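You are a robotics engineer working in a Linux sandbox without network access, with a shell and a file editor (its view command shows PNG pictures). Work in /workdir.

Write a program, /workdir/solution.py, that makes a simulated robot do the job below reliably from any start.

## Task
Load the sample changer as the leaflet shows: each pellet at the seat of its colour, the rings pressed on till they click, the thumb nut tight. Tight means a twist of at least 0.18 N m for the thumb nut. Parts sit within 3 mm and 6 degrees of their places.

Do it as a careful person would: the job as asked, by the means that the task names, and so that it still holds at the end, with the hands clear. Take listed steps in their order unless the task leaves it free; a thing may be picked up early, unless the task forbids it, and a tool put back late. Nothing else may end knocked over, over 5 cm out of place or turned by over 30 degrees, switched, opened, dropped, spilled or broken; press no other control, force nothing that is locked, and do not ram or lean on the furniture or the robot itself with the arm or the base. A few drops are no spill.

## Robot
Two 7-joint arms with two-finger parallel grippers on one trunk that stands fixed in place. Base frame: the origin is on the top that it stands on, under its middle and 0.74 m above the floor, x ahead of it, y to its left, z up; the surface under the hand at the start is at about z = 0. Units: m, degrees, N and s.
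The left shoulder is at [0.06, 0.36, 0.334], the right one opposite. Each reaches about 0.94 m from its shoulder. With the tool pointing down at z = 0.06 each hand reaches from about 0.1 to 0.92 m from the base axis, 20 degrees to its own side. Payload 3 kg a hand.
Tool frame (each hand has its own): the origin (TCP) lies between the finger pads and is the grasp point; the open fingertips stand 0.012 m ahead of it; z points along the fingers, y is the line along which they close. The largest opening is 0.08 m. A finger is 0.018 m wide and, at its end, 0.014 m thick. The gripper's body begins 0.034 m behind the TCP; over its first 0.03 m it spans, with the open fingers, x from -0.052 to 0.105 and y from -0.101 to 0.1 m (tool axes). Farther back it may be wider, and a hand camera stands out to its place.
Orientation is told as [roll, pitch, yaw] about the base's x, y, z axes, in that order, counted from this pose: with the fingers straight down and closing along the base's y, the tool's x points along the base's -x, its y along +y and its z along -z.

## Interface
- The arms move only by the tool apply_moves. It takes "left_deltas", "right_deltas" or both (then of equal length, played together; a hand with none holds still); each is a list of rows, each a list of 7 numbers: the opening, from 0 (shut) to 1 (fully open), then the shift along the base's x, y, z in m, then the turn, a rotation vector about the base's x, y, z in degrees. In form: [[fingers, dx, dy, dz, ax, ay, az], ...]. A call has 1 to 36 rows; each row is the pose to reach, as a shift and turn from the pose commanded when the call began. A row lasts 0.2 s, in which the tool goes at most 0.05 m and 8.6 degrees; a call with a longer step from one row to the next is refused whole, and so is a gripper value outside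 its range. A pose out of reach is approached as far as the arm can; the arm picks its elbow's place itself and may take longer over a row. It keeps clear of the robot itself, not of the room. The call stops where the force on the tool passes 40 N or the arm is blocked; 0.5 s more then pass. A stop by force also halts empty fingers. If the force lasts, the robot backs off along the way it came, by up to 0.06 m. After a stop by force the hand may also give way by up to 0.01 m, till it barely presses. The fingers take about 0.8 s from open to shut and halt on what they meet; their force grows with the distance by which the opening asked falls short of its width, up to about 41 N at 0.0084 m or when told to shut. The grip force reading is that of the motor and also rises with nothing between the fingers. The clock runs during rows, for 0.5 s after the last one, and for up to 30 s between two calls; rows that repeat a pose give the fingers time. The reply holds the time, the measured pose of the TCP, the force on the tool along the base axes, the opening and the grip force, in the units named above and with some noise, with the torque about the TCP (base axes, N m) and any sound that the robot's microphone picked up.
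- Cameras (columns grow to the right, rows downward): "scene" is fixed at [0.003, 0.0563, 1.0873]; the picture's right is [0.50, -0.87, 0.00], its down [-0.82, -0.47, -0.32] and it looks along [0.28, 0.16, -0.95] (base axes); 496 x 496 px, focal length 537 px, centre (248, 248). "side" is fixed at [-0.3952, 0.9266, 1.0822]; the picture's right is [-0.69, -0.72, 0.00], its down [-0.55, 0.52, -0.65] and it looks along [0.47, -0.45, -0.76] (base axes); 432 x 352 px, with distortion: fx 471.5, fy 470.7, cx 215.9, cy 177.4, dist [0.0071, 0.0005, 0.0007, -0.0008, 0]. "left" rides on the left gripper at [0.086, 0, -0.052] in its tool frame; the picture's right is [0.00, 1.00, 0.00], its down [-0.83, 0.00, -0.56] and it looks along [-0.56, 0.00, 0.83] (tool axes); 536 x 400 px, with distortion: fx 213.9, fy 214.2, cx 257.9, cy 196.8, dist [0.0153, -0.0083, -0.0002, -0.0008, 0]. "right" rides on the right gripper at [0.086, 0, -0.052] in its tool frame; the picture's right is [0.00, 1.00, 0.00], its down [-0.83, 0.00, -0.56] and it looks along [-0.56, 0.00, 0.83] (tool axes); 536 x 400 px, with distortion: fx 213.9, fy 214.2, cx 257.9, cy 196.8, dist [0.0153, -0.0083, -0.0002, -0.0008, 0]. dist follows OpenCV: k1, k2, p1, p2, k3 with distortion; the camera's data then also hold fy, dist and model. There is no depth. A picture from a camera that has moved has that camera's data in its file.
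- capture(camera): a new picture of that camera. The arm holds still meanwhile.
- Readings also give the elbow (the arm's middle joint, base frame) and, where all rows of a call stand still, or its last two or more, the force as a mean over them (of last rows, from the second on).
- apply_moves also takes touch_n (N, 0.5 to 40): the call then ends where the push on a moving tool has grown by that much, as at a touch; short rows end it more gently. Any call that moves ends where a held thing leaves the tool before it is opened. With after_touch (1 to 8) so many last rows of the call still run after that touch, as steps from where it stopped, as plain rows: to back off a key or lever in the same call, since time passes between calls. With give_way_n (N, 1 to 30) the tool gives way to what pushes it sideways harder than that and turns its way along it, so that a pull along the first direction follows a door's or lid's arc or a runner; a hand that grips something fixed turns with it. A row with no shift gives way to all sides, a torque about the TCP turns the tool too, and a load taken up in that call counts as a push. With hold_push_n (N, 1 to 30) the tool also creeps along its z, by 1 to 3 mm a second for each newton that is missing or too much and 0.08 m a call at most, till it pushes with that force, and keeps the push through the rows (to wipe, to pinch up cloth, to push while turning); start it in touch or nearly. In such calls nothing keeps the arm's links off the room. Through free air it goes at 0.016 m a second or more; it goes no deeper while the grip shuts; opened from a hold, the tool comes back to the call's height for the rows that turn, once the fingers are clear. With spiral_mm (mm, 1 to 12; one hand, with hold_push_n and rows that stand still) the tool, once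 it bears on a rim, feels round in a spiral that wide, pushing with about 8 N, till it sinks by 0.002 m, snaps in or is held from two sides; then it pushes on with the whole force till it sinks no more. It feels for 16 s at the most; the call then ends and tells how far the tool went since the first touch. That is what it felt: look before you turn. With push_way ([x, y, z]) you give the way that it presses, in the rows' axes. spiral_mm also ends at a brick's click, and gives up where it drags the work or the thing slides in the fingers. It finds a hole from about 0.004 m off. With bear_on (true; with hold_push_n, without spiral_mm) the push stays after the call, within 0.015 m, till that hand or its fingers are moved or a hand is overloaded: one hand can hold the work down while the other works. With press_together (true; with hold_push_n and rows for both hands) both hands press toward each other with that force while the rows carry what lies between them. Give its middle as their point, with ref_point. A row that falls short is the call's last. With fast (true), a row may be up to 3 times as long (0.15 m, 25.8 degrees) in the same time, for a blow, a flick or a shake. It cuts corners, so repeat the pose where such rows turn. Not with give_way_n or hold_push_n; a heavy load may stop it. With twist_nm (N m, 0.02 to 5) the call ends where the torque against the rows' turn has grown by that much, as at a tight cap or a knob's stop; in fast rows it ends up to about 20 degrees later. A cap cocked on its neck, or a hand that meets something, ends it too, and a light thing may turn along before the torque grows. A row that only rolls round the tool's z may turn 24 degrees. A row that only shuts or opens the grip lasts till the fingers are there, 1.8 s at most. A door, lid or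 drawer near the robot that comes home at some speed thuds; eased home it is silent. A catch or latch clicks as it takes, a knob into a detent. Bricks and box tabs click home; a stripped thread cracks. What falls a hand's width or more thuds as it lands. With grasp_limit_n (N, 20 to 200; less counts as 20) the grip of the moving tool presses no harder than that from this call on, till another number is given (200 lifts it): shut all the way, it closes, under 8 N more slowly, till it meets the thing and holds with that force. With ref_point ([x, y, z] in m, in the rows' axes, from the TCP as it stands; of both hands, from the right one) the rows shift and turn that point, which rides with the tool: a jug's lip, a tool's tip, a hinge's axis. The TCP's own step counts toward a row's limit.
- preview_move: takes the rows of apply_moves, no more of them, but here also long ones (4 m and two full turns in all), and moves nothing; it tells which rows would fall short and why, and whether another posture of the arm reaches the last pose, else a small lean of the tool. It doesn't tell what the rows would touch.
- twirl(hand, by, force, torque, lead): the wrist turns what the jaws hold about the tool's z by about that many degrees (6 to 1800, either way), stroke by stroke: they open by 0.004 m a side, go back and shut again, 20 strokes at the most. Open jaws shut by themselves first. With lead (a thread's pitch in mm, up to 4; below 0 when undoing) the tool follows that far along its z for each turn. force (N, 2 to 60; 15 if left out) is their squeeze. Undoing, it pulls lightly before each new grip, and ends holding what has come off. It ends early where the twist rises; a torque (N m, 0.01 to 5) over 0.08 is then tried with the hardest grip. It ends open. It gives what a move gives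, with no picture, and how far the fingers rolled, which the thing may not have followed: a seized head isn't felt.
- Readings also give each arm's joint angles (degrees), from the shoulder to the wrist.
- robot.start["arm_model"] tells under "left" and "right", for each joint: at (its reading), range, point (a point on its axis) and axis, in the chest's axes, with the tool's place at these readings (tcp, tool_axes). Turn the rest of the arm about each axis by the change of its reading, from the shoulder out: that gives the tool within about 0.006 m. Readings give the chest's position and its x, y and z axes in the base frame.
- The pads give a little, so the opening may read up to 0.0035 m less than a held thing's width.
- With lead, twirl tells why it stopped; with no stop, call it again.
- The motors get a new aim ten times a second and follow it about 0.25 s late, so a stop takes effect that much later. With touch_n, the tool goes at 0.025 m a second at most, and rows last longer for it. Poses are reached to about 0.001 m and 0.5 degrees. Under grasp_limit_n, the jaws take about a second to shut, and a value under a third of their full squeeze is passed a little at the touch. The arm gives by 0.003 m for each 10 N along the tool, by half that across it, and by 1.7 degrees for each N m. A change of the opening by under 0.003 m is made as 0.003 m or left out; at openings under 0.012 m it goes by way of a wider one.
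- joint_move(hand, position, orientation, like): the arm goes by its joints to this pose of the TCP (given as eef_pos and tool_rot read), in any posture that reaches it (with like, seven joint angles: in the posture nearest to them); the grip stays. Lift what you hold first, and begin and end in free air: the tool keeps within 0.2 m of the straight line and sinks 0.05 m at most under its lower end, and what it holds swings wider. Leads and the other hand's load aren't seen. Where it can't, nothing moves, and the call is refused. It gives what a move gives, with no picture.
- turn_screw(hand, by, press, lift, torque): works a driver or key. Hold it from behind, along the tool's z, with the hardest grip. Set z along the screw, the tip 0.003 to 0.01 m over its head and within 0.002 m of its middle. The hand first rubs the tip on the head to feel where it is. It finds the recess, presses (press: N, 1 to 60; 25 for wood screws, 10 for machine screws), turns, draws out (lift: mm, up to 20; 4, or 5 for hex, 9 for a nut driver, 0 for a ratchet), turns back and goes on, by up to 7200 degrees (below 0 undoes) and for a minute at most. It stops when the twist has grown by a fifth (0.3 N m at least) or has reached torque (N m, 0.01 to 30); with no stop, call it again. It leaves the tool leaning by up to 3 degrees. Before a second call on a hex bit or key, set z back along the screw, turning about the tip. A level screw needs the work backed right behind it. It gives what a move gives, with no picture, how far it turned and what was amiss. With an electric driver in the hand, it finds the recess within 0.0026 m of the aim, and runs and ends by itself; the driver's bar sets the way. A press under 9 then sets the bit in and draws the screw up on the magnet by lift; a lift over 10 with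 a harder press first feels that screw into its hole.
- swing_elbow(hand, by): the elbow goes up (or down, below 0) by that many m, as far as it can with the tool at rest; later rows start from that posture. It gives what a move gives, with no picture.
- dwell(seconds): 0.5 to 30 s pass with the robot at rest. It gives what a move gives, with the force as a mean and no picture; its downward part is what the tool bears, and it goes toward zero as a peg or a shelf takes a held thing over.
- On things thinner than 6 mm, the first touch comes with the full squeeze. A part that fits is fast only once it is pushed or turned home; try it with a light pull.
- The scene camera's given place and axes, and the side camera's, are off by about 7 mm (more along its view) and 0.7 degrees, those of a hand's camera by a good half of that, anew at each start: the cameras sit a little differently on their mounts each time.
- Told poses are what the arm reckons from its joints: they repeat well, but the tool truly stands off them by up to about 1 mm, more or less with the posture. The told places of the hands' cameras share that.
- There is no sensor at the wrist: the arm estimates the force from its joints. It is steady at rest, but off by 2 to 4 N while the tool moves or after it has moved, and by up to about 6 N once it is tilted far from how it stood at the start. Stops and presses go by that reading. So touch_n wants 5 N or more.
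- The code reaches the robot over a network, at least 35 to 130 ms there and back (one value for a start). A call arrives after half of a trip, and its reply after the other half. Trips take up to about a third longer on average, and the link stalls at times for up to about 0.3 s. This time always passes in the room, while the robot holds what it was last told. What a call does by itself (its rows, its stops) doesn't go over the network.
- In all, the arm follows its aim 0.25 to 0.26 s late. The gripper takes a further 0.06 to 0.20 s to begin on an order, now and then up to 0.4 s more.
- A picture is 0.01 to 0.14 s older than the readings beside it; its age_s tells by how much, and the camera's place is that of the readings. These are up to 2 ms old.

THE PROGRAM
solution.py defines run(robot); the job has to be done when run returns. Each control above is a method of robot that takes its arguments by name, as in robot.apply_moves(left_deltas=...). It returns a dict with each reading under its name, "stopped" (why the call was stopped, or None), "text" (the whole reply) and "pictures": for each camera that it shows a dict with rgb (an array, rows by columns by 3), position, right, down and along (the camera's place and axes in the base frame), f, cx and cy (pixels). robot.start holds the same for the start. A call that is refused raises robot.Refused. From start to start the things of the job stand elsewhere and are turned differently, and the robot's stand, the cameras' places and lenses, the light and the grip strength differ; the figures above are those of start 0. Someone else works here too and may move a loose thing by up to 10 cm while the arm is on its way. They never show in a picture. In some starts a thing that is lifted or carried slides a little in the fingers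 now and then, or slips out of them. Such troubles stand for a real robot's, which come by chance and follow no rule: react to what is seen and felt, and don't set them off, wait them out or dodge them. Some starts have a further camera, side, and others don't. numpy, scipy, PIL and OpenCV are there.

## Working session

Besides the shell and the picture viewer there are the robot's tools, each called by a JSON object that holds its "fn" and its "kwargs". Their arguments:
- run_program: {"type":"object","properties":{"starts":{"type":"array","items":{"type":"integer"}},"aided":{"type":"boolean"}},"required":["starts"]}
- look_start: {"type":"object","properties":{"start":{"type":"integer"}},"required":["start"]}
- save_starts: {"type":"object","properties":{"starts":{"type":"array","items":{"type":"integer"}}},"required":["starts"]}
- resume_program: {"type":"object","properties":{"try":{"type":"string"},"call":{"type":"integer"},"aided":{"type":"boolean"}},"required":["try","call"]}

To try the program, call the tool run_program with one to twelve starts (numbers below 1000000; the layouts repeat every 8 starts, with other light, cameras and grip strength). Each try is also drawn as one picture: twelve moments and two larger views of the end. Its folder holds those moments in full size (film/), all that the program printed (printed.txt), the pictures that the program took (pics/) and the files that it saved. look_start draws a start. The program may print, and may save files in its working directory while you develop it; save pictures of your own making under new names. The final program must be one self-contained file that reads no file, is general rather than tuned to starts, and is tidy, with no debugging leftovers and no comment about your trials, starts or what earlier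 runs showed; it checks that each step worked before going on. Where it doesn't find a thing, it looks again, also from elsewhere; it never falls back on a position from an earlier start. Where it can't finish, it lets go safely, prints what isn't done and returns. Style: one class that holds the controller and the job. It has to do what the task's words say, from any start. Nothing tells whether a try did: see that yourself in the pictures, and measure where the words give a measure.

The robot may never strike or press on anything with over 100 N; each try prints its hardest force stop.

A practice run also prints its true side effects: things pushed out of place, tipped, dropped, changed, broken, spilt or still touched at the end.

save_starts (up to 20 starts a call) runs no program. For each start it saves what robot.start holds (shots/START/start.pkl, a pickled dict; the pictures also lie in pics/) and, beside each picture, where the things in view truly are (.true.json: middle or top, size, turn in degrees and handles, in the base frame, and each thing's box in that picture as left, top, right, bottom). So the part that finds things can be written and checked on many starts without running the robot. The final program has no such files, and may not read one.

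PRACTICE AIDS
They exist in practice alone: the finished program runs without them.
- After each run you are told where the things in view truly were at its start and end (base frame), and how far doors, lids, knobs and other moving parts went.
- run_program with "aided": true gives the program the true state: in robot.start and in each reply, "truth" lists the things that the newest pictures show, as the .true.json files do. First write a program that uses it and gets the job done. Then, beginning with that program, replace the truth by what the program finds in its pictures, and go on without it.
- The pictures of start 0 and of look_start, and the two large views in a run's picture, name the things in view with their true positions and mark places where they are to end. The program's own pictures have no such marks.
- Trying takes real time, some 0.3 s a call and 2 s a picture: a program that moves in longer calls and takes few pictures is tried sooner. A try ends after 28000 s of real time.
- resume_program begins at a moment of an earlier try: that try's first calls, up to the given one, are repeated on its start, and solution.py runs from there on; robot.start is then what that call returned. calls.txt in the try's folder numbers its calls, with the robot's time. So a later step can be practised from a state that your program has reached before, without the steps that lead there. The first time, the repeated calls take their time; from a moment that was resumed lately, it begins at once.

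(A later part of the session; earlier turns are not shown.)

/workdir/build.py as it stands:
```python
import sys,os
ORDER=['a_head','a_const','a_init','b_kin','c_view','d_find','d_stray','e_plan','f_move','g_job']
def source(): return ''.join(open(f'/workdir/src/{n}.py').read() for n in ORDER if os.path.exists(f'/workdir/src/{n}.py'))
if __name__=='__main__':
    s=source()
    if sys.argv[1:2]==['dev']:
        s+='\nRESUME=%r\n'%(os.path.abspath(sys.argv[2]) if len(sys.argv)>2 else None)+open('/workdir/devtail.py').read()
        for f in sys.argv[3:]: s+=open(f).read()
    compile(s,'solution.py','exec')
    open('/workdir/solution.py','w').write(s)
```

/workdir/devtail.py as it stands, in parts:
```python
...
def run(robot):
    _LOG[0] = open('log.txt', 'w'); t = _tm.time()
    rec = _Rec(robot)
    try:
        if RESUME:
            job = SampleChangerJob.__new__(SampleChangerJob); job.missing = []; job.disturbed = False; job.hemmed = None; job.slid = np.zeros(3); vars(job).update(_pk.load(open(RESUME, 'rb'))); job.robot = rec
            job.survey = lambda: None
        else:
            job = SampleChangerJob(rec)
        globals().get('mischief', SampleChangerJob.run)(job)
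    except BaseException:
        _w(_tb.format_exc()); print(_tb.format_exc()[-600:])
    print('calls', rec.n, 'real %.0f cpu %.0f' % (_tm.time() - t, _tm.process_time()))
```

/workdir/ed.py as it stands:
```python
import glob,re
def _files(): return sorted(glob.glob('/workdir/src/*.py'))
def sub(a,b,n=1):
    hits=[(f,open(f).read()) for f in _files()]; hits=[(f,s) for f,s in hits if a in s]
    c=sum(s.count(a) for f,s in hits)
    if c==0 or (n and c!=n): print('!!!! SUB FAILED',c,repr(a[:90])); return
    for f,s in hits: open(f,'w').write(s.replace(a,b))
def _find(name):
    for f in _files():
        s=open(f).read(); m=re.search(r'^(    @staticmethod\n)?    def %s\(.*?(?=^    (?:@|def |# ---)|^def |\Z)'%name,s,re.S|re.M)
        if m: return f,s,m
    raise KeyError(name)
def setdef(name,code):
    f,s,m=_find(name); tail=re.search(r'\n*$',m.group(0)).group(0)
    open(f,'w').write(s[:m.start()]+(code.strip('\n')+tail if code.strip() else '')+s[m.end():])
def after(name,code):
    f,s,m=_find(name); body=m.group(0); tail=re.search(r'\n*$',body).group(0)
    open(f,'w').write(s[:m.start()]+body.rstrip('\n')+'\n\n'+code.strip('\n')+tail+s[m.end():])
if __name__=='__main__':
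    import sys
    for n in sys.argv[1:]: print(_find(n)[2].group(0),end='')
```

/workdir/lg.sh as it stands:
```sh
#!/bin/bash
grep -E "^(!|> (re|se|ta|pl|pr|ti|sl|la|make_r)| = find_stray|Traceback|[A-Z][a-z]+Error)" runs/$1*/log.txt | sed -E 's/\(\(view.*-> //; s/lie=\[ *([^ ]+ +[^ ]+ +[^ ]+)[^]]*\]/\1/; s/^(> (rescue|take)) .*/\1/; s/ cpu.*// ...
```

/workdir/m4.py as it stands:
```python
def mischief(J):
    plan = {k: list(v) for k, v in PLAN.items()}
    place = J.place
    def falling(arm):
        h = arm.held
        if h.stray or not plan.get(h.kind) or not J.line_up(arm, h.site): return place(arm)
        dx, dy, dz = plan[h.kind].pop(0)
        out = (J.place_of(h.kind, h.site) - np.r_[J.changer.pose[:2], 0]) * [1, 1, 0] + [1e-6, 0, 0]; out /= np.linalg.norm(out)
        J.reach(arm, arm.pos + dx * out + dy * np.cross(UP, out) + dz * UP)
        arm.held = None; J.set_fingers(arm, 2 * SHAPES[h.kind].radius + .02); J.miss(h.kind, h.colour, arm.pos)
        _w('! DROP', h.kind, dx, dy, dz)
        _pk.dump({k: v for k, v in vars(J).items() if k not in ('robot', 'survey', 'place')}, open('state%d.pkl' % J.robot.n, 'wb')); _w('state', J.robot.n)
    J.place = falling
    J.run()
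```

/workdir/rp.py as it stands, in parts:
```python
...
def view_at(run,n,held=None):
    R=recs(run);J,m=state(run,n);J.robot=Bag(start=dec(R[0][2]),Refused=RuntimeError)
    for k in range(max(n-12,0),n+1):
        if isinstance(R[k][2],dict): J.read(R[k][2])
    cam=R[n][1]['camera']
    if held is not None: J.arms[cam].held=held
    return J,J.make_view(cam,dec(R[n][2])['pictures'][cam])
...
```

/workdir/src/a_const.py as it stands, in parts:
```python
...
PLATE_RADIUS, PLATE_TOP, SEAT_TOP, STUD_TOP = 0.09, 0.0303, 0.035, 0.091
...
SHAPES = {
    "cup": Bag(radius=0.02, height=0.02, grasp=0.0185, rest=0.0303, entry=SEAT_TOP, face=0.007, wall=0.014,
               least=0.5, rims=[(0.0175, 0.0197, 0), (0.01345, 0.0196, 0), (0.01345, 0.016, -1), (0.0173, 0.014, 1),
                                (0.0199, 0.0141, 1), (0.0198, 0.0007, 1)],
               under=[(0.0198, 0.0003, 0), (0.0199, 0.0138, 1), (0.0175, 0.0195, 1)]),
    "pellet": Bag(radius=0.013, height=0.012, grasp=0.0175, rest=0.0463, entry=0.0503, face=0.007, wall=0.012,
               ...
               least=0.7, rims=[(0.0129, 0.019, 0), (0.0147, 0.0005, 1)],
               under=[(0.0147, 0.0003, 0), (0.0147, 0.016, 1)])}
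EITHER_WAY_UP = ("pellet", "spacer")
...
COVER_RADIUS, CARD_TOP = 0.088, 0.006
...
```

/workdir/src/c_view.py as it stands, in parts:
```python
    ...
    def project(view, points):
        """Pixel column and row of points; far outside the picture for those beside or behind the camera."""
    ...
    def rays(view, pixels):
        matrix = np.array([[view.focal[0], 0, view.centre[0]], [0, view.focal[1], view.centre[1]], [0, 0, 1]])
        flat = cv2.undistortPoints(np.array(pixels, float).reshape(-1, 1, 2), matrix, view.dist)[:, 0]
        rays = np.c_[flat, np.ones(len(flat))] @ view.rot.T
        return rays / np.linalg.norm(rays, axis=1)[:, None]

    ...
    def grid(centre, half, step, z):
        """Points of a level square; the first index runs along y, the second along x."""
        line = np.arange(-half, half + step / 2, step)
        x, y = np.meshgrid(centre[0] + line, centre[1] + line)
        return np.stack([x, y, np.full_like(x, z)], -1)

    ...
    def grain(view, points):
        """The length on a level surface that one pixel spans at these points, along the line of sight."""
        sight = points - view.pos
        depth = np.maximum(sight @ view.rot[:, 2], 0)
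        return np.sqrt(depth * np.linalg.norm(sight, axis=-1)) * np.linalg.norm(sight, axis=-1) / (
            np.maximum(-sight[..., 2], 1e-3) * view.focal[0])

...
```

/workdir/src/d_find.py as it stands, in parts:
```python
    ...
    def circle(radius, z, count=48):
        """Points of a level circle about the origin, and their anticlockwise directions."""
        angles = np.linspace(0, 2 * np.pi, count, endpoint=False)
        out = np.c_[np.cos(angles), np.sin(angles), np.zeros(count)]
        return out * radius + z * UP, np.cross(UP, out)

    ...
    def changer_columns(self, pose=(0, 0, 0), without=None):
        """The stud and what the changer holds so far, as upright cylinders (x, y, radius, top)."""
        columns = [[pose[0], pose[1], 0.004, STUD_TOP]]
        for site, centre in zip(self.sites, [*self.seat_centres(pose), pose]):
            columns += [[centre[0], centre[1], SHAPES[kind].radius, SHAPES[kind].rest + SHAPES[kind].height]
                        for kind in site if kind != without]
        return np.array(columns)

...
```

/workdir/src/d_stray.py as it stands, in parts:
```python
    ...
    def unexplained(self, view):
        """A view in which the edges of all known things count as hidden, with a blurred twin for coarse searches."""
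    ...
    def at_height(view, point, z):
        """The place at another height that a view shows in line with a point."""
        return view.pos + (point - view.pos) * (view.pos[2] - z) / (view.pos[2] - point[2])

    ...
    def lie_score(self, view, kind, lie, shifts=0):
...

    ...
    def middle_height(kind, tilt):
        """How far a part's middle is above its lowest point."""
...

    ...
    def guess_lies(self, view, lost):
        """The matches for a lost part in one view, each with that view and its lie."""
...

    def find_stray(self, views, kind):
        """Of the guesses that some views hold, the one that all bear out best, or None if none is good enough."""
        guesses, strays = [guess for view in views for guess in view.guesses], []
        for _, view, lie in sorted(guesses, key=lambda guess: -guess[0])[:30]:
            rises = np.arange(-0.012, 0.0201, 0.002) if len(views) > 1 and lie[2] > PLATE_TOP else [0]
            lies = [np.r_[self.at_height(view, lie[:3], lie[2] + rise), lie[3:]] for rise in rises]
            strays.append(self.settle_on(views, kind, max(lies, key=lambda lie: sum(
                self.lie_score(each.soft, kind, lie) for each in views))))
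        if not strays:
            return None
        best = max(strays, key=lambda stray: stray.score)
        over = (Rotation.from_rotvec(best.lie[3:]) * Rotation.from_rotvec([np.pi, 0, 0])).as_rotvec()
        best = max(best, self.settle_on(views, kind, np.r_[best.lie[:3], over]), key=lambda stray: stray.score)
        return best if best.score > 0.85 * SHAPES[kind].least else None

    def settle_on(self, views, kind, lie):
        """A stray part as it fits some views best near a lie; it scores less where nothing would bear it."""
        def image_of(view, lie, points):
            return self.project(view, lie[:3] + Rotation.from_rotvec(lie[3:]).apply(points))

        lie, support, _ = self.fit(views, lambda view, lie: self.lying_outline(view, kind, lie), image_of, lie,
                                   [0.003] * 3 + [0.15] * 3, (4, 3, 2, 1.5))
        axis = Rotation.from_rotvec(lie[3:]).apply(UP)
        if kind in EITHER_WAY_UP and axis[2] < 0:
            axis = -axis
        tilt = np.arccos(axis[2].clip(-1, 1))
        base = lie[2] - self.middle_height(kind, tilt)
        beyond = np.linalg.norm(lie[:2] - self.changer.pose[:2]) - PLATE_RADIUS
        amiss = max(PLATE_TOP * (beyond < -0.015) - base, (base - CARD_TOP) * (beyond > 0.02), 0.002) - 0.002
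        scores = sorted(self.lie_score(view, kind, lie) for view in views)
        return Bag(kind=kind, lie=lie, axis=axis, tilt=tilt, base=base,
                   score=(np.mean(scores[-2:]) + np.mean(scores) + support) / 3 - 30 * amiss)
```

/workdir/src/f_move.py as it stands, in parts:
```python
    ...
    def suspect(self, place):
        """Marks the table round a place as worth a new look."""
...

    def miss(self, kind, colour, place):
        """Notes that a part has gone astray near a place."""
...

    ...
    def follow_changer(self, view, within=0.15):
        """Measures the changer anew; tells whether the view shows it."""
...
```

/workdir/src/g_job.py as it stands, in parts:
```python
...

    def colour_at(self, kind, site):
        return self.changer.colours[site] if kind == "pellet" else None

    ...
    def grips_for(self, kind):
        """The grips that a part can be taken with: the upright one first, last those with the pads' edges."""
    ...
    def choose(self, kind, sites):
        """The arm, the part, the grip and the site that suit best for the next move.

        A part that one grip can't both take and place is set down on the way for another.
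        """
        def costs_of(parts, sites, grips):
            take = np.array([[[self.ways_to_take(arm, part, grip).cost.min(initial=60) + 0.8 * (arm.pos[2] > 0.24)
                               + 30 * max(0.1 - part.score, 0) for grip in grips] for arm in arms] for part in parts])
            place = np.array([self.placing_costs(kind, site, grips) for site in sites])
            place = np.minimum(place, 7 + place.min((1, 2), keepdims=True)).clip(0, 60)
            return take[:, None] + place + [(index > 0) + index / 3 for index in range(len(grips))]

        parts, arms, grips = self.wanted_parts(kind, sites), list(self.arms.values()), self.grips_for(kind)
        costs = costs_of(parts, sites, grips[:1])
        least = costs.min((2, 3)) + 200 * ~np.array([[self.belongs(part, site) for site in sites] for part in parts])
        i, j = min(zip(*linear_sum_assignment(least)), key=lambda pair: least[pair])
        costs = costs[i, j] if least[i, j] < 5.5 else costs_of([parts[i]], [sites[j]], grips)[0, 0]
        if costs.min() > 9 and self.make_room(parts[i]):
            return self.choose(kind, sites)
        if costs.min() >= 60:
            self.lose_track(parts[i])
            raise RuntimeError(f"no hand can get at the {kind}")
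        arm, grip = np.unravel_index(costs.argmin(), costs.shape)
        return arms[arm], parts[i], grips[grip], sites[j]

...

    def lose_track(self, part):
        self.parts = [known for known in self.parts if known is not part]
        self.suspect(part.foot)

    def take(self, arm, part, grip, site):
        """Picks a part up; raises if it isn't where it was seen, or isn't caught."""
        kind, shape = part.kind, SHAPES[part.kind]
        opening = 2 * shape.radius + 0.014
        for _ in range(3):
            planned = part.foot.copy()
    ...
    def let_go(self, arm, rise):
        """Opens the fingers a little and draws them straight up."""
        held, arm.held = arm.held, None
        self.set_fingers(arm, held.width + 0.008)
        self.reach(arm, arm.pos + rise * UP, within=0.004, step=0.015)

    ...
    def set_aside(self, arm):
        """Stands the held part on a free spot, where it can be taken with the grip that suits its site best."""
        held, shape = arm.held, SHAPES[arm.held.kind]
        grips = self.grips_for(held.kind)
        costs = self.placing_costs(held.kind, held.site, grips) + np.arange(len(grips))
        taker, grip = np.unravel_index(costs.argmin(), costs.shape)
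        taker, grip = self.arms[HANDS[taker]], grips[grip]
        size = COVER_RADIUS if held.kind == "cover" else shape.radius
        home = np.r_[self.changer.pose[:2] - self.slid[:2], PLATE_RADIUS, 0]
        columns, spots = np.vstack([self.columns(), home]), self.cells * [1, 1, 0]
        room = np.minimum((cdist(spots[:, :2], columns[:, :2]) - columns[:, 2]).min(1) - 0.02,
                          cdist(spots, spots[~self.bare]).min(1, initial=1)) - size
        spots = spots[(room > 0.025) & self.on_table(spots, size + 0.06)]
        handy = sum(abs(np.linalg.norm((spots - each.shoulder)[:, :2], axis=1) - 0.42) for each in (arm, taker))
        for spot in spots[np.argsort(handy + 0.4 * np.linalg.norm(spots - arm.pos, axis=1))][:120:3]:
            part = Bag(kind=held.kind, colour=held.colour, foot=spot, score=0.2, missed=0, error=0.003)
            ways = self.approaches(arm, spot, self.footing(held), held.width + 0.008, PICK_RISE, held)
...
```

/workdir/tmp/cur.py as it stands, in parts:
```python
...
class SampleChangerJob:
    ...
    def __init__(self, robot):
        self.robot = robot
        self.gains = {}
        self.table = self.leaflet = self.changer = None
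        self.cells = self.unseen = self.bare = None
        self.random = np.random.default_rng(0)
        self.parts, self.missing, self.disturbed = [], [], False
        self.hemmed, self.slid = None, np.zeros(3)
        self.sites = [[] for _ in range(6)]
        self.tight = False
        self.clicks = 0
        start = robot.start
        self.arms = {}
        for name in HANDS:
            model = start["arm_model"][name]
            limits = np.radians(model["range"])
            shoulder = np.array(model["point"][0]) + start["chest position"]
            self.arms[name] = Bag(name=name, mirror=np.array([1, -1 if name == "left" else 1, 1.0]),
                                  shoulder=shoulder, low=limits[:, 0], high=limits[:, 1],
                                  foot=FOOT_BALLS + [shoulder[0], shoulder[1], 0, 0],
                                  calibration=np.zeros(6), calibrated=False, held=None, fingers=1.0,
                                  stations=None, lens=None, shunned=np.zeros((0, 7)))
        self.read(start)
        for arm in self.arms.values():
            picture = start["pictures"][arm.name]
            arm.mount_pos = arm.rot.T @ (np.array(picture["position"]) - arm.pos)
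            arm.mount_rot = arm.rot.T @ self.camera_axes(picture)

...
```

```bash
cd /workdir && cat > e19.py <<'EOF'
from ed import *
setdef('lies_at','''
    def past_plate(self, kind, middle):
        """How far a part's middle is beyond the changer's plate, and how far its outermost rim is."""
        beyond = np.linalg.norm(middle[:2] - self.changer.pose[:2]) - PLATE_RADIUS
        return beyond, beyond - self.span(kind)

    def lies_at(self, view, kind, spot):
        """The best few matches for a part that lies near a spot, on the table or on the changer, with their lies."""
        half = np.clip(0.02 / self.grain(view, spot), 9, 27)
        shifts = self.grid((0, 0), half, 1.8, 0).reshape(-1, 1, 3)[..., :2]
        highest = self.changer_columns()[1:, 3].max(initial=PLATE_TOP)
        found = []
        for base in np.arange(0, highest + 0.01, 0.0155):
            for tilt in np.radians(np.arange(0, 37 if kind == "cover" else 181, 18 if base else 90)):
                middle = self.at_height(view, spot, base + self.middle_height(kind, tilt))
                beyond, clear = self.past_plate(kind, middle)
                if (base > 0 and clear > 0) or (base < PLATE_TOP and beyond < -0.005):
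                    continue
                for turn in tilt * self.circle(1, 0, 1 + round((17 if base else 35) * np.sin(tilt)))[0]:
                    scores = self.lie_score(view.soft, kind, np.r_[middle, turn], shifts)
                    found.append((scores.max(), shifts[scores.argmax(), 0], middle, turn))
        found.sort(key=lambda each: -each[0])
        return [(score, np.r_[self.at_height(view, view.pos + self.rays(view, self.project(view, middle) + shift)[0],
                                             middle[2]), turn]) for score, shift, middle, turn in found[:6]]
''')
sub("""        beyond = np.linalg.norm(lie[:2] - self.changer.pose[:2]) - PLATE_RADIUS
        amiss = max(PLATE_TOP * (beyond < -0.015) - base, (base - CARD_TOP) * (beyond > 0.02), 0.002) - 0.002""",
"""        beyond, clear = self.past_plate(kind, lie)
        amiss = max(PLATE_TOP * (beyond < -0.015) - base, (base - CARD_TOP) * (clear > 0.003), 0.002) - 0.002""")
sub("""            rises = np.arange(-0.012, 0.0201, 0.002) if len(views) > 1 and lie[2] > PLATE_TOP else [0]""",
"""            borne = len(views) > 1 and self.past_plate(kind, lie)[1] < 0
            rises = np.arange(-0.012, 0.0201, 0.002) if borne else [0]""")
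sub("""        size = COVER_RADIUS if held.kind == "cover" else shape.radius
""","""        size = self.span(held.kind)
""")
sub("""        held, shape = arm.held, SHAPES[arm.held.kind]
        grips = self.grips_for(held.kind)""","""        held = arm.held
        grips = self.grips_for(held.kind)""")
after('colour_at','''
    @staticmethod
    def span(kind):
        """The greatest radius of a part."""
        return COVER_RADIUS if kind == "cover" else SHAPES[kind].radius
''')
setdef('lose_track','''
    def lose_track(self, part):
        """Forgets a part; the second time at one place, it counts as lying there in some other way."""
        self.parts = [known for known in self.parts if known is not part]
        self.suspect(part.foot)
        if any(old.kind == part.kind and np.linalg.norm(old.foot - part.foot) < 0.04 for old in self.forgotten):
            self.miss(part.kind, part.colour, part.foot)
        self.forgotten.append(part)
''')
sub("self.parts, self.missing, self.disturbed = [], [], False","self.parts, self.missing, self.forgotten, self.disturbed = [], [], [], False")
EOF
python e19.py; sed -i 's/job.missing = \[\];/job.missing = []; job.forgotten = [];/' devtail.py; grep -n "COVER_RADIUS" src/*.py | cut -c1-150; python build.py; cat lib.py | head -20
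cat > t36.py <<'EOF'
from rp import *
run='033_start104'
vs=[]
for n in (172,177,181):
    J,v=view_at(run,n); lost=Bag(kind='cover',colour='grey',duds=np.zeros((0,3)))
    J.follow_changer(v)
    u=J.unexplained(v); u.guesses=J.guess_lies(u,lost); vs.append(u)
    for w in ([u],vs[1:]):
        if w:
            s=J.find_stray(w,'cover'); print(n,len(w),s and (s.lie.round(4),s.axis.round(2),round(s.base,4),round(s.score,2)))
EOF
python t36.py
```

```text
src/a_const.py:55:COVER_RADIUS, CARD_TOP = 0.088, 0.006
src/d_stray.py:15:        rims += [centre + self.circle(COVER_RADIUS, SHAPES["cover"].rest + 0.002, 600)[0]] * covered
src/e_plan.py:34:                    columns.append([x, y, COVER_RADIUS, z + 0.004])
src/g_job.py:17:        return COVER_RADIUS if kind == "cover" else SHAPES[kind].radius
import sys;sys.path.insert(0,'/workdir')
import build,pickle,time,json,glob
open('/workdir/tmp/cur.py','w').write(build.source())
exec(compile(build.source(),'/workdir/tmp/cur.py','exec'))
from show import tile,up,lab
from mont import load
from truth import truth
np.set_printoptions(suppress=True,linewidth=200,precision=4)
RUNS=[48,1,2,3,12,29,14,15]
def job(i):
    return SampleChangerJob(Bag(start=load(i),Refused=RuntimeError))
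def start_views(J): return [J.make_view(n,p) for n,p in J.robot.start['pictures'].items()]
def log_views(J,run):
    out=[]
    for l in pickle.load(open(f'/workdir/runs/{run}/log.pkl','rb')):
        J.read(l['state']);v=J.make_view(l['cam'],l['pic']);v.tag=l['tag'];out.append(v)
    return out
def u8(v,mask=True):
    im=v.image.copy()
    if mask: im[...,0]+=60*(1-v.clear)
172 1 (array([ 0.3922,  0.2075,  0.024 ,  0.0379,  0.0971, -0.0001]), array([ 0.1 , -0.04,  0.99]), np.float64(0.0134), np.float64(0.76))
177 1 (array([ 0.393 ,  0.2051,  0.0239,  0.0425,  0.1173, -0.0008]), array([ 0.12, -0.04,  0.99]), np.float64(0.0131), np.float64(0.95))
177 1 (array([ 0.393 ,  0.2051,  0.0239,  0.0425,  0.1173, -0.0008]), array([ 0.12, -0.04,  0.99]), np.float64(0.0131), np.float64(0.95))
181 1 (array([ 0.3922,  0.2047,  0.0247,  0.0315,  0.1617, -0.0011]), array([ 0.16, -0.03,  0.99]), np.float64(0.0132), np.float64(0.84))
181 2 (array([0.3924, 0.2048, 0.0241, 0.0283, 0.1525, 0.0216]), array([ 0.15, -0.03,  0.99]), np.float64(0.0127), np.float64(0.88))
```

```bash
cd /workdir && cat > p1.py <<'EOF'
PLAN = dict(cover=[(0,0,0)], nut=[(.01,0,0),(0,0,0)])
EOF
python build.py dev runs/033_start104/state155.pkl m4.py p1.py
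```

```text
(no output)
```

{"fn": "resume_program", "kwargs": {"try": "033_start104", "call": 629}}

```text
start 104: the program ran to its end; ended at 2808 s after 835 calls; force stops 0; side effects: none; picture: runs/034_start104/film.png
truly, at the start (base frame, m): sample changer middle [0.237, 0.25, 0.046], turned -103.0 degrees; sample cup middle [0.214, 0.411, 0.01], turned -94.0 degrees; blue pellet middle [0.404, 0.387, 0.012], turned -91.0 degrees; sample cup middle [0.136, 0.476, 0.01], turned -80.0 degrees; red pellet middle [0.397, 0.558, 0.012], turned -91.0 degrees; sample cup middle [0.295, 0.576, 0.01], turned -92.0 degrees; green pellet middle [0.395, 0.33, 0.012], turned -91.0 degrees; sample cup middle [0.336, 0.642, 0.01], turned -117.0 degrees; yellow pellet middle [0.405, 0.501, 0.012], turned -91.0 degrees; sample cup middle [0.243, 0.707, 0.01], turned -108.0 degrees; purple pellet middle [0.396, 0.444, 0.012], turned -91.0 degrees; white spacer middle [0.416, 0.149, 0.017], turned -103.0 degrees; dust cover middle [0.425, -0.055, 0.009], turned -74.0 degrees; snap ring middle [0.088, 0.202, 0.008], turned 167.0 degrees; snap ring middle [0.26, -0.012, 0.008], turned -179.0 degrees; snap ring middle [0.085, 0.046, 0.008], turned 169.0 degrees
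truly, at the end (base frame, m): 
Setback: the stray nut wasn't caught.
Setback: the nut slipped out of the fingers.
Setback: the nut slipped out of the fingers.
Setback: the nut slipped out of the fingers.
Giving up. Not done: 1 x nut, tightening the nut.
calls 835 real 1467 cpu 560
```

```bash
cd /workdir && ./lg.sh 034 22 | cut -c1-330; grep -n "DROP\|^state" runs/034*/log.txt | head -12 | tr '\n' ' '
```

```text
> recover ()|  None|  {cover 0.388 0.219 0.026 axis=[ 0.153 -0.078 0.985 ] tilt=0.173 base=0.015 score=0.732}|  {cover 0.389 0.219 0.026 axis=[ 0.161 -0.067 0.984] tilt=0.175 base=0.014 score=0.869}|> rescue|> place (right)|> set_aside (right)
> recover ()|  {cover 0.445 -0.194 0.008 axis=[0.012 0.002 0.999] tilt=0.012 base=-0.000 score=0.970}|> review ()|> take|! DROP cover 0 0 0
> recover ()|  {cover 0.236 0.249 0.073 axis=[-0.057 0.033 0.997] tilt=0.066 base=0.063 score=0.553}|  {cover 0.236 0.249 0.073 axis=[-0.072 0.041 0.996] tilt=0.083 base=0.063 score=0.581}|> review ()|> take|! DROP nut 0.01 0 0
> recover ()|  None|  {nut 0.296 0.260 0.081 axis=[-0.014 0.000 -0.999] tilt=3.127 base=0.071 score=0.660}|  {nut 0.296 0.26 0.081 axis=[ 0.035 -0.048 -0.998] tilt=3.081 base=0.070 score=0.693}|  {nut 0.296 0.259 0.081 axis=[ 0.065 -0.055 -0.996] tilt=3.056 base=0.070 score=0.709}|> rescue|> place (right)|> set_aside (right)
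> recover ()|  {nut 0.221 0.030 0.015 axis=[-0.984 -0.178 -0.004] tilt=1.575 base=0.000 score=0.763}|  {nut 0.221 0.030 0.014 axis=[0.983 0.180 0.030] tilt=1.541 base=-0.000 score=0.776}|> rescue|> place (right)|> set_aside (right)
> recover ()|  {nut 0.217 0.029 0.009 axis=[ 0.03 -0.013 -0.999] tilt=3.108 base=-0.000 score=0.873}|> rescue|! rescue the stray nut wasn't caught|! recover the stray nut wasn't caught
> recover ()|  {nut 0.257 -0.017 0.010 axis=[-0.014 0.014 -0.999] tilt=3.121 base=0.000 score=0.853}|  {nut 0.256 -0.018 0.012 axis=[-0.016 0.003 -0.999] tilt=3.125 base=0.002 score=0.807}|  {nut 0.257 -0.017 0.010 axis=[-0.008 0.041 -0.999] tilt=3.1 base=0.000 score=0.818}|> rescue|> place (right)|> set_aside (right)
> recover ()|  {nut 0.22 0.054 0.015 axis=[-0.983 -0.180 -0.002] tilt=1.573 base=0.000 score=0.804}|  {nut 0.22 0.054 0.015 axis=[-0.980 -0.195 0.002] tilt=1.569 base=0.000 score=0.834}|> rescue|> place (right)|> set_aside (right)
> recover ()|  {nut 0.226 0.031 0.008 axis=[ 0.054 -0.007 -0.998] tilt=3.087 base=-0.001 score=0.813}|  {nut 0.227 0.031 0.008 axis=[ 0.052 0.013 -0.998] tilt=3.087 base=-0.002 score=0.819}|> rescue|> place (right)|> set_aside (right)
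> recover ()|  {nut 0.223 0.031 0.015 axis=[ 0.980 0.197 -0.006] tilt=1.577 base=0.000 score=0.813}|  {nut 0.222 0.031 0.015 axis=[-0.981 -0.177 -0.066] tilt=1.638 base=0.000 score=0.786}|> rescue|> place (right)|> set_aside (right)
> recover ()|  {nut 0.233 0.031 0.009 axis=[ 0.038 -0.018 -0.999] tilt=3.099 base=-0.000 score=0.834}|  {nut 0.233 0.031 0.009 axis=[ 0.011 0.004 -0.999] tilt=3.13 base=2.903e-05 score=0.838}|> rescue|> place (right)|> set_aside (right)
> recover ()|  {nut 0.221 0.033 0.015 axis=[-0.975 -0.220 -0.010] tilt=1.581 base=-0.000 score=0.778}|  {nut 0.221 0.033 0.014 axis=[-0.983 -0.182 -0.007] tilt=1.578 base=-0.000 score=0.826}|> rescue|> place (right)|> set_aside (right)
> recover ()|  {nut 0.223 0.029 0.008 axis=[ 0.054 0.012 -0.998] tilt=3.086 base=-0.001 score=0.825}|  {nut 0.223 0.03 0.008 axis=[ 0.000 0.005 -1. ] tilt=3.136 base=-0.001 score=0.823}|> rescue|> place (right)|> set_aside (right)
> recover ()|  {nut 0.222 0.029 0.015 axis=[ 0.981 0.190 -0.001 ] tilt=1.572 base=-2.09e-05 score=0.808}|  {nut 0.222 0.029 0.015 axis=[ 0.98 0.198 -0.016] tilt=1.587 base=0.000 score=0.790}|> rescue|> place (right)|> set_aside (right)
> recover ()|  {nut 0.219 0.028 0.008 axis=[-0.027 -0.043 -0.998] tilt=3.09 base=-0.001 score=0.805}|  {nut 0.219 0.028 0.008 axis=[-0.003 -0.049 -0.998] tilt=3.092 base=-0.001 score=0.825}|> rescue|> place (left)|> set_aside (left)
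> recover ()|  {nut 0.232 0.023 0.016 axis=[-0.522 0.851 -0.032] tilt=1.604 base=0.001 score=0.777}|  {nut 0.232 0.023 0.015 axis=[-0.531 0.847 0.022] tilt=1.548 base=0.000 score=0.782}|> rescue|> place (right)|> set_aside (right)|! set_aside the nut slipped out of the fingers|! place the nut slipped out of the fingers
> recover ()|  {nut 0.130 -0.001 0.009 axis=[-0.010 -0.004 0.999] tilt=0.011 base=-0.000 score=0.802}|  {nut 0.131 -0.001 0.010 axis=[ 0.144 -0.054 -0.988 ] tilt=2.987 base=-0.001 score=0.808}|  {nut 0.130 -0.001 0.008 axis=[ 0.149 -0.005 -0.988] tilt=2.991 base=-0.002 score=0.812}|> rescue|> place (right)|> set_aside (right)|! 
> recover ()|  {nut 0.268 0.102 0.008 axis=[ 0.018 0.007 -0.999] tilt=3.122 base=-0.001 score=0.822}|  {nut 0.268 0.102 0.008 axis=[ 0.058 -0.149 -0.987 ] tilt=2.98 base=-0.003 score=0.821}|  {nut 0.268 0.102 0.009 axis=[-0.030 -0.01 -0.999] tilt=3.109 base=-0.000 score=0.797}|> rescue|> place (right)|> set_aside (right)
> recover ()|  {nut 0.225 0.024 0.014 axis=[0.971 0.238 0.004] tilt=1.566 base=-0.000 score=0.811}|  {nut 0.225 0.024 0.014 axis=[0.971 0.237 0.007] tilt=1.563 base=-0.000 score=0.786}|> rescue|! rescue the nut slipped out of the fingers|! recover the nut slipped out of the fingers
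> recover ()|  {nut 0.293 0.033 0.009 axis=[ 0.004 -0.015 -0.999] tilt=3.126 base=1.762e-05 score=0.818}|  {nut 0.293 0.033 0.009 axis=[-0.046 -0.023 -0.998] tilt=3.089 base=-0.000 score=0.808}|> rescue|> place (right)|> set_aside (right)
> recover ()|  {nut 0.225 0.033 0.015 axis=[-0.964 -0.262 -0.010] tilt=1.581 base=-6.939e-05 score=0.761}|  {nut 0.225 0.033 0.014 axis=[-0.963 -0.266 -0.005] tilt=1.577 base=-0.000 score=0.823}|> rescue|> place (right)|> set_aside (right)
> recover ()|  {nut 0.229 0.027 0.008 axis=[ 0.041 0.039 -0.998] tilt=3.084 base=-0.001 score=0.843}|  {nut 0.229 0.027 0.008 axis=[ 0.020 0.065 -0.997] tilt=3.073 base=-0.002 score=0.827}|> rescue|> place (right)|> set_aside (right)
58:state 42 80:! DROP cover 0 0 0 81:state 58 109:state 71 135:! DROP nut 0.01 0 0 136:state 93 
```

```bash
cd /workdir && cat vw.py | head -30; grep -E "find_stray.*kind=nut" runs/034*/log.txt | sed -E 's/.*\(\((.*)\), nut\).*lie=\[ *([^ ]+) +([^ ]+) +([^ ]+).*tilt=([^ ]+).*/\1 \2,\3,\4 \5/' | head -14
```

```text
from rp import *
run=sys.argv[1];ims=[]
half=int(os.environ.get('H',80));sc=int(os.environ.get('S',3))
for a in sys.argv[2:]:
    n=int(a.split(':')[0]);J,v=view_at(run,n)
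    im=up(u8(v,False),sc)
    if ':' in a: p=[float(x) for x in a.split(':')[1].split(',')]
    else: p=v.tool_pos+v.tool_rot[:,2]*.015
    ims.append(lab(crop(J,v,im,p,half,sc).copy(),str(n)))
tile(ims,int(os.environ.get('C',3)),'tmp/a.png')
view97, view101, view106 0.2961,0.2604,0.0815 3.127
view106, view110 0.2962,0.26,0.0811 3.081
view106, view110, view114 0.2965,0.2599,0.081 3.056
view136, view140 0.2212,0.0308,0.0153 1.575
view136, view140, view146 0.2212,0.0307,0.0149 1.541
view170, view174 0.217,0.0298,0.0095 3.108
view187, view191 0.257,-0.0178,0.0105 3.121
view191, view195 0.2563,-0.018,0.0122 3.125
view191, view195, view200 0.257,-0.0179,0.0103 3.1
view221, view225 0.22,0.0544,0.0155 1.573
view221, view225, view230 0.22,0.0542,0.0156 1.569
view251, view255 0.2268,0.0311,0.0086 3.087
view251, view255, view260 0.2275,0.0314,0.0083 3.087
view283, view287 0.2236,0.0311,0.0158 1.577
```

```bash
cd /workdir && rm -f tmp/a.png; H=35 S=4 C=5 python vw.py 034_start104 106:0.296,0.26,0.081 110:0.296,0.26,0.081 140:0.2212,0.0308,0.015 146:0.2212,0.0308,0.015 170:0.217,0.03,0.01 174:0.217,0.03,0.01 191:0.257,-0.018,0.01 221:0.22,0.054,0.015 251:0.227,0.031,0.01 255:0.227,0.031,0.01
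```

```text
(no output)
```

View /workdir/tmp/a.png

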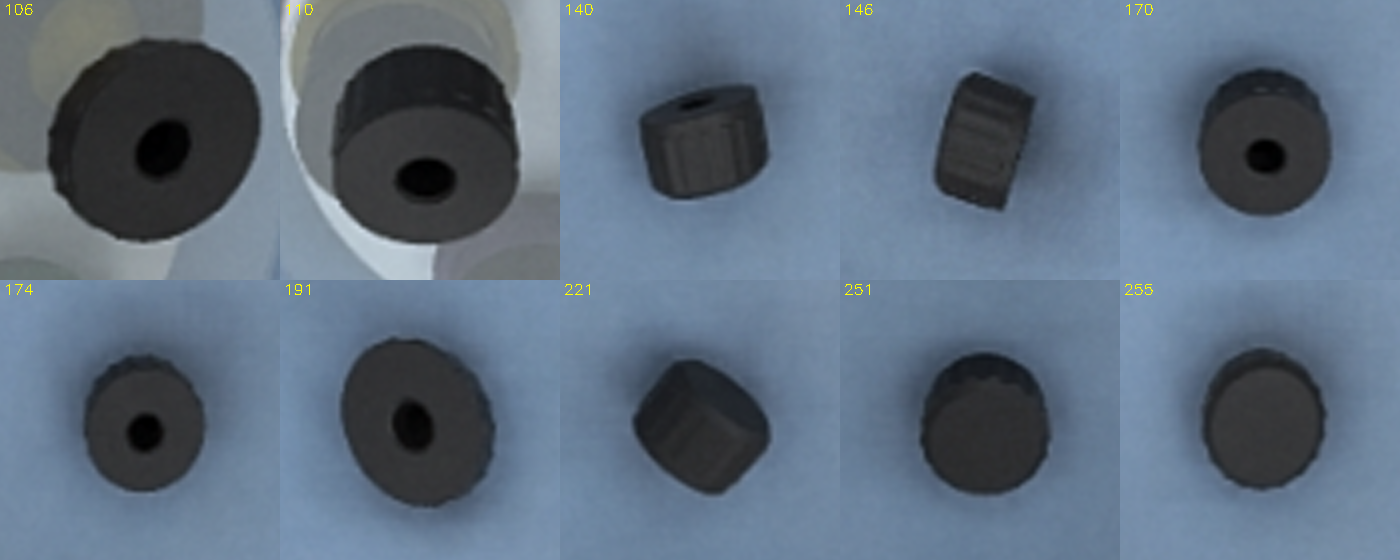

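```bash
cd /workdir && cat > t36.py <<'EOF'
from rp import *
run='034_start104'
sets=[(106,110,114),(136,140,146),(170,174),(191,195,200),(221,225,230),(251,255,260),(283,287)]
V={}
for ns in sets:
    for n in ns:
        J,v=view_at(run,n); J.sites[5]=['spacer','cover'];J.parts=[]; J.follow_changer(v); V[n]=(J,J.unexplained(v))
for under in ([(0.0147, 0.0003, 0), (0.0147, 0.016, 1)],[(0.0147, 0.0003, 0), (0.0042,0,0), (0.0147, 0.016, 1)],[(0.0147, 0.0003, 0), (0.0042,0,0), (0.0147, 0.016, 1),(0.0129,0.019,1)]):
  SHAPES['nut'].under=under
  for ns in sets:
    vs=[];lost=Bag(kind='nut',colour='black',duds=np.zeros((0,3)))
    for n in ns:
        J,u=V[n]; u.guesses=J.guess_lies(u,lost); vs.append(u)
    s=J.find_stray(vs,'nut')
    over = (Rotation.from_rotvec(s.lie[3:]) * Rotation.from_rotvec([np.pi, 0, 0])).as_rotvec()
    o=J.settle_on(vs,'nut',np.r_[s.lie[:3],over])
    print(ns,s.lie[:3].round(4),s.axis.round(2),round(s.base,4),round(s.score,2),round(o.score,2))
  print()
EOF
python t36.py; python ed.py agreement fit
```

```text
(106, 110, 114) [0.2965 0.2599 0.081 ] [ 0.07 -0.06 -1.  ] 0.0703 0.71 0.51
(136, 140, 146) [0.2212 0.0307 0.0149] [0.98 0.18 0.03] -0.0004 0.78 0.73
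(170, 174) [0.217  0.0298 0.0095] [ 0.03 -0.01 -1.  ] -0.0005 0.87 0.58
(191, 195, 200) [ 0.257  -0.0179  0.0103] [-0.01  0.04 -1.  ] 0.0002 0.82 0.64
(221, 225, 230) [0.22   0.0542 0.0156] [-0.98 -0.2   0.  ] 0.0005 0.83 0.69
(251, 255, 260) [0.2275 0.0314 0.0083] [ 0.05  0.01 -1.  ] -0.002 0.82 0.74
(283, 287) [0.2235 0.0313 0.0152] [0.99 0.17 0.  ] 0.0002 0.79 0.75

(106, 110, 114) [0.2962 0.2599 0.0811] [ 0.04 -0.07 -1.  ] 0.0705 0.71 0.53
(136, 140, 146) [0.2212 0.0307 0.0147] [0.98 0.18 0.03] -0.0006 0.76 0.74
(170, 174) [0.2169 0.0298 0.0093] [ 0.03 -0.02 -1.  ] -0.0007 0.89 0.6
(191, 195, 200) [ 0.2571 -0.0181  0.0101] [ 0.02  0.02 -1.  ] 0.0002 0.86 0.64
(221, 225, 230) [0.22   0.0542 0.0156] [-0.98 -0.2   0.  ] 0.0006 0.84 0.66
(251, 255, 260) [0.2273 0.0315 0.0107] [ 0. -0.  1.] 0.0012 0.74 0.65
(283, 287) [0.2237 0.0312 0.0158] [ 0.98  0.17 -0.  ] 0.0008 0.81 0.72

(106, 110, 114) [0.2962 0.2599 0.081 ] [ 0.04 -0.06 -1.  ] 0.0705 0.7 0.53
(136, 140, 146) [0.2211 0.0307 0.0155] [-0.99 -0.16 -0.  ] 0.0005 0.76 0.76
(170, 174) [0.2167 0.0297 0.0092] [ 0.02 -0.03 -1.  ] -0.0008 0.88 0.61
(191, 195, 200) [ 0.2571 -0.018   0.0101] [ 0.02  0.02 -1.  ] 0.0002 0.85 0.64
(221, 225, 230) [0.22   0.0543 0.0155] [-0.98 -0.19  0.  ] 0.0005 0.85 0.65
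(251, 255, 260) [0.2273 0.0315 0.0107] [ 0. -0.  1.] 0.0012 0.74 0.65
(283, 287) [0.2236 0.0311 0.0157] [ 0.98  0.2  -0.  ] 0.0007 0.83 0.73

    def agreement(self, view, points, directions, shifts=0):
        """How well the picture's edges run along outlines (last axis but one), from -1 to 1; shifts are in pixels."""
        pixels = self.project(view, points)
        along = self.project(view, points + 1e-3 * directions) - pixels
        along = along[..., 0] + 1j * along[..., 1]
        clear = self.sample(view.clear, pixels + shifts)
        match = -(self.sample(view.flow, pixels + shifts) * np.conj(along / (abs(along) + 1e-9)) ** 2).real
        return (match * clear).sum(-1) / np.maximum(clear.sum(-1), 0.7 * clear.shape[-1])

    def fit(self, views, outline, image_of, guess, spread, reaches, rising=False):
        """Fits a model's parameters to the edges in some views.

        outline(view, parameters) gives the model's edge points and their directions in its own frame,
        image_of(view, parameters, points) their pixels; spread is how far each parameter may be off.
        Returns the parameters, the share of the unhidden outline that lies on edges, and their errors.
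        """
        guess, spread = np.array(guess, float), np.array(spread, float)
        best = guess
        for reach in reaches:
            matches, seen = [], 0
            for view in views:
                points, directions = outline(view, best)
                pixels = image_of(view, best, points)
                along = image_of(view, best, points + 1e-3 * directions) - pixels
                normals = along[:, ::-1] * [-1, 1] / (np.linalg.norm(along, axis=1)[:, None] + 1e-9)
                found, weights = self.nearest_edges(view, pixels, normals, reach, rising)
                seen += (self.sample(view.clear, pixels) > 0.99).sum()
                use = weights > 0
                matches.append((view, points[use], found[use], normals[use], weights[use]))
            weights = np.concatenate([match[4] for match in matches])

            def misses(parameters):
                return np.concatenate([((image_of(view, parameters, points) - found) * normals).sum(1)
                                       for view, points, found, normals, _ in matches])

            scale = max(0.35, reach / 4)
            for _ in range(4):
                miss = misses(best)
                slopes = np.stack([(misses(best + step) - miss) * 1e3 for step in np.diag(spread) * 1e-3], 1)
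                trust = weights / (1 + (miss / scale) ** 2) / (9 * scale ** 2)
                normal = slopes.T @ (slopes * trust[:, None]) + np.eye(len(best))
                best = best - spread * np.linalg.solve(normal, slopes.T @ (trust * miss) + (best - guess) / spread)
        support = (weights * (abs(misses(best)) < 0.8)).sum() / max(seen, 20)
        return best, support, spread * np.sqrt(np.diag(np.linalg.inv(normal)))
```

```bash
cd /workdir && cat > e20.py <<'EOF'
from ed import *
sub("under=[(0.0147, 0.0003, 0), (0.0147, 0.016, 1)]","under=[(0.0147, 0.0003, 0), (0.0042, 0, 0), (0.0147, 0.016, 1)]")
EOF
python e20.py; cat > p1.py <<'EOF'
PLAN = dict(nut=[(0,0,-.024)])
EOF
python build.py dev runs/034_start104/state93.pkl m4.py p1.py
```

```text
(no output)
```

{"fn": "resume_program", "kwargs": {"try": "034_start104", "call": 722}}

```text
start 104: the program ran to its end; ended at 1995 s after 294 calls; force stops 0; side effects: none; picture: runs/035_start104/film.png
truly, at the start (base frame, m): sample changer middle [0.237, 0.25, 0.046], turned -103.0 degrees; sample cup middle [0.214, 0.411, 0.01], turned -94.0 degrees; blue pellet middle [0.404, 0.387, 0.012], turned -91.0 degrees; sample cup middle [0.136, 0.476, 0.01], turned -80.0 degrees; red pellet middle [0.397, 0.558, 0.012], turned -91.0 degrees; sample cup middle [0.295, 0.576, 0.01], turned -92.0 degrees; green pellet middle [0.395, 0.33, 0.012], turned -91.0 degrees; sample cup middle [0.336, 0.642, 0.01], turned -117.0 degrees; yellow pellet middle [0.405, 0.501, 0.012], turned -91.0 degrees; sample cup middle [0.243, 0.707, 0.01], turned -108.0 degrees; purple pellet middle [0.396, 0.444, 0.012], turned -91.0 degrees; white spacer middle [0.416, 0.149, 0.017], turned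 -103.0 degrees; dust cover middle [0.425, -0.055, 0.009], turned -74.0 degrees; snap ring middle [0.088, 0.202, 0.008], turned 167.0 degrees; snap ring middle [0.26, -0.012, 0.008], turned -179.0 degrees; snap ring middle [0.085, 0.046, 0.008], turned 169.0 degrees
truly, at the end (base frame, m): sample changer middle [0.237, 0.249, 0.046], turned -104.0 degrees; sample cup middle [0.177, 0.264, 0.04], turned -174.0 degrees; blue pellet middle [0.177, 0.263, 0.052], turned -20.0 degrees; sample cup middle [0.233, 0.31, 0.04], turned -91.0 degrees; red pellet middle [0.205, 0.198, 0.052], turned -40.0 degrees; sample cup middle [0.204, 0.198, 0.04], turned -133.0 degrees; sample cup middle [0.276, 0.202, 0.04], turned 65.0 degrees; sample cup middle [0.293, 0.273, 0.04], turned -34.0 degrees; purple pellet middle [0.233, 0.31, 0.052], turned 159.0 degrees; white spacer middle [0.236, 0.25, 0.047], turned 132.0 degrees; dust cover middle [0.236, 0.249, 0.073], turned -30.0 degrees; snap ring middle [0.177, 0.264, 0.052], turned -134.0 degrees; snap ring middle [0.293, 0.273, 0.052], turned 174.0 degrees; snap ring middle [0.204, 0.198, 0.052], turned 163.0 degrees; snap ring middle [0.233, 0.31, 0.052], turned -129.0 degrees; snap ring middle [0.28, 0.199, 0.058], turned 176.0 degrees
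Setback: the nut isn't where it was seen.
The sample changer is loaded and the thumb nut is tight.
calls 294 real 677 cpu 199
```

```bash
cd /workdir && ./lg.sh 035 22 | cut -c1-250; grep -E "fit_changer" runs/033*/log.txt | sed -E 's/.*\(view([0-9]+),.*/\1/' | head -24 | tr '\n' ' '; grep -E "fit_changer" runs/035*/log.txt | sed -E 's/.*\(view([0-9]+),.*/\1/' | head -3 | tr '\n' ' '; grep -n "STOP" runs/033*/log.txt | cut -c1-200 | head
```

```text
> recover ()|  {nut 0.300 0.268 0.080 axis=[ 0.046 -0.049 -0.997] tilt=3.074 base=0.070 score=0.724}|  {nut 0.301 0.268 0.080 axis=[ 0.078 -0.072 -0.994] tilt=3.035 base=0.069 score=0.652}|  {nut 0.300 0.268 0.080 axis=[ 0.083 -0.049 -0.995] tilt=3.0
> recover ()|  {nut 0.22 0.030 0.015 axis=[-0.988 -0.151 -0.006] tilt=1.577 base=0.000 score=0.765}|  {nut 0.22 0.030 0.015 axis=[-0.987 -0.157 -0.003] tilt=1.574 base=0.000 score=0.744}|> rescue|> place (left)|> set_aside (left)
> recover ()|  {nut 0.225 0.018 0.011 axis=[0.010 0.037 0.999] tilt=0.038 base=0.001 score=0.770}|  {nut 0.225 0.018 0.011 axis=[-0.001 0.009 1. ] tilt=0.009 base=0.001 score=0.748}|> review ()|> take|! take the nut isn't where it was seen|> take|! D
> recover ()|  None|  {nut 0.163 0.274 0.075 axis=[ 0.022 -0.037 -0.999] tilt=3.098 base=0.065 score=0.629}|  {nut 0.163 0.274 0.074 axis=[ 0.088 -0.073 -0.993] tilt=3.026 base=0.063 score=0.679}|  {nut 0.163 0.275 0.075 axis=[ 0.086 -0.056 -0.994] t
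> recover ()|  {nut 0.221 0.030 0.015 axis=[ 0.989 -0.146 0.013] tilt=1.557 base=-0.000 score=0.817}|  {nut 0.221 0.030 0.015 axis=[ 0.985 -0.170 -0.017] tilt=1.588 base=0.000 score=0.744}|> rescue|> place (right)|> set_aside (right)
> recover ()|  {nut 0.215 0.030 0.009 axis=[ 0.030 -0.026 -0.999] tilt=3.101 base=-0.000 score=0.871}|> rescue|> place (right)|> set_aside (right)
> recover ()|  {nut 0.223 0.029 0.015 axis=[-0.978 -0.205 -0.007 ] tilt=1.578 base=2e-05 score=0.736}|  {nut 0.223 0.029 0.015 axis=[-0.984 -0.175 -0.011] tilt=1.582 base=7.205e-05 score=0.813}|> rescue|> place (right)|> set_aside (right)
> recover ()|  {nut 0.229 0.032 0.009 axis=[-0.003 0.006 1. ] tilt=0.007 base=0.000 score=0.783}|  {nut 0.228 0.033 0.010 axis=[-0.006 -0.007 0.999] tilt=0.010 base=0.001 score=0.775}|> review ()|> take|> place (right)|> tighten ()|
17 23 27 33 45 50 54 77 81 105 105 109 124 130 134 139 139 153 159 163 168 172 177 181 4 8 12 57:   #39 t783 r1.3 apply r n10 g0.56 d[ -7.6   1.4 -27.5] {'touch_n': 8} -> [253.4 227.7  73.5] [  0.  -15.7 169.9] F[ 1.3 -2.2  2.1] w0.0450 STOP stopped in row 3 (right hand): the force on the tool
89:   #63 t854 r2.0 apply l n10 g0.56 d[-12.5   4.5 -24.5] {'touch_n': 8} -> [249.9 226.7  54.5] [ -0.1 -29.  160.2] F[ 1.  -3.2  2.7] w0.0446 STOP stopped in row 10 (left hand): the force on the tool
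98:   #71 t868 r3.0 apply l n12 g0.00 d[  0.3   0.2 -17.4] {'touch_n': 8} -> [293.1  32.3  25.7] [ -0.3   0.  127.5] F[ 0.8 -1.7  2.6] w0.0336 STOP stopped in row 12 (left hand): the force on the tool
130:   #98 t931 r2.2 apply r n12 g0.00 d[  0.4   0.  -17.1] {'touch_n': 8} -> [223.2  34.9  33.7] [ 0.1 54.1 60.1] F[-3.3 -1.  -2.7] w0.0210 STOP stopped in row 12 (right hand): the force on the tool 
```

```bash
cd /workdir && rm -f tmp/a.png; H=45 S=3 C=5 python vw.py 033_start104 17:0.277,0.203,0.055 23:0.277,0.203,0.055 27:0.277,0.203,0.055 33:0.277,0.203,0.055 45:0.277,0.203,0.055 50:0.277,0.203,0.055 54:0.277,0.203,0.055 109:0.277,0.203,0.055 130:0.277,0.203,0.055 159:0.277,0.203,0.055; cp tmp/a.png tmp/b.png; grep -n -E "^(>|!| = inspect| = choose)|snap|STOP" runs/019_start104/log.txt | awk -F: '$1>560' | cut -c1-230 | grep -B1 -A4 "kind=ring" | tail -32
```

```text
579: = inspect (right, ring) -> [0.2772 0.2039 0.0438] cpu0.1
581: = choose (ring, (2, 3)) -> (right, {kind=ring colour=black foot=[0.0882 0.2014 0.    ] score=0.2833 missed=0 error=0.002587}, [-0.0047  0.     -0.0174  0.2618], 2) cpu2.2
582:> take (right, {kind=ring colour=black foot=[0.0882 0.2014 0.    ] score=0.2833 missed=0 error=0.002587}, [-0.0047  0.     -0.0174  0.2618], 2)
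594:> place (right)
595:> make_way (right, arr(2, 7))
611:   #440 t643 r3.3 apply r n12 g0.00 d[  0.    0.  -14.1] {'touch_n': 8} -> [178.  263.9  62.6] [  0.  -15.4 170.2] F[-1.7 -3.4  2. ] w0.0414 STOP stopped in row 11 (right hand): the force on the tool changed by as much as was 
612:   #441 t646 r4.0 apply r n14 g0.00 d[  0.   0. -20.] {'touch_n': 32} -> [178.2 264.4  61.5] [ -0.1 -15.4 170.2] F[ 0.1 -0.6  3.6] w0.0414 STOP stopped in row 11 (right hand): the force on the tool changed by as much as was as
620: = inspect (right, ring) -> [0.1777 0.2635 0.0439] cpu0.1
622: = choose (ring, (3)) -> (left, {kind=ring colour=black foot=[0.0845 0.0466 0.    ] score=0.2729 missed=0 error=0.00328}, [ 0.0092  0.     -0.0163 -0.7854], 3) cpu3.0
623:> take (left, {kind=ring colour=black foot=[0.0845 0.0466 0.    ] score=0.2729 missed=0 error=0.00328}, [ 0.0092  0.     -0.0163 -0.7854], 3)
625:> make_way (left, arr(2, 7))
641:> place (left)
648:   #467 t684 r2.4 apply l n12 g0.00 d[  0.    0.  -13.8] {'touch_n': 8} -> [211.1 194.3  67.3] [ -0.1  45.1 -30.1] F[ 0.6 -2.8  1.1] w0.0410 STOP stopped in row 5 (left hand): the force on the tool changed by as much as was as
649:   #468 t691 r14.2 apply l n1 g0.00 d[0. 0. 0.] {'hold_push_n': 10, 'spiral_mm': 3, 'push_way': [0, 0, -1]} -> [210.5 192.8  64.1] [  0.9  45.9 -28.8] F[0.2 0.5 2. ] w0.0410 STOP stopped in row 1 (left hand): it sank and bears
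```

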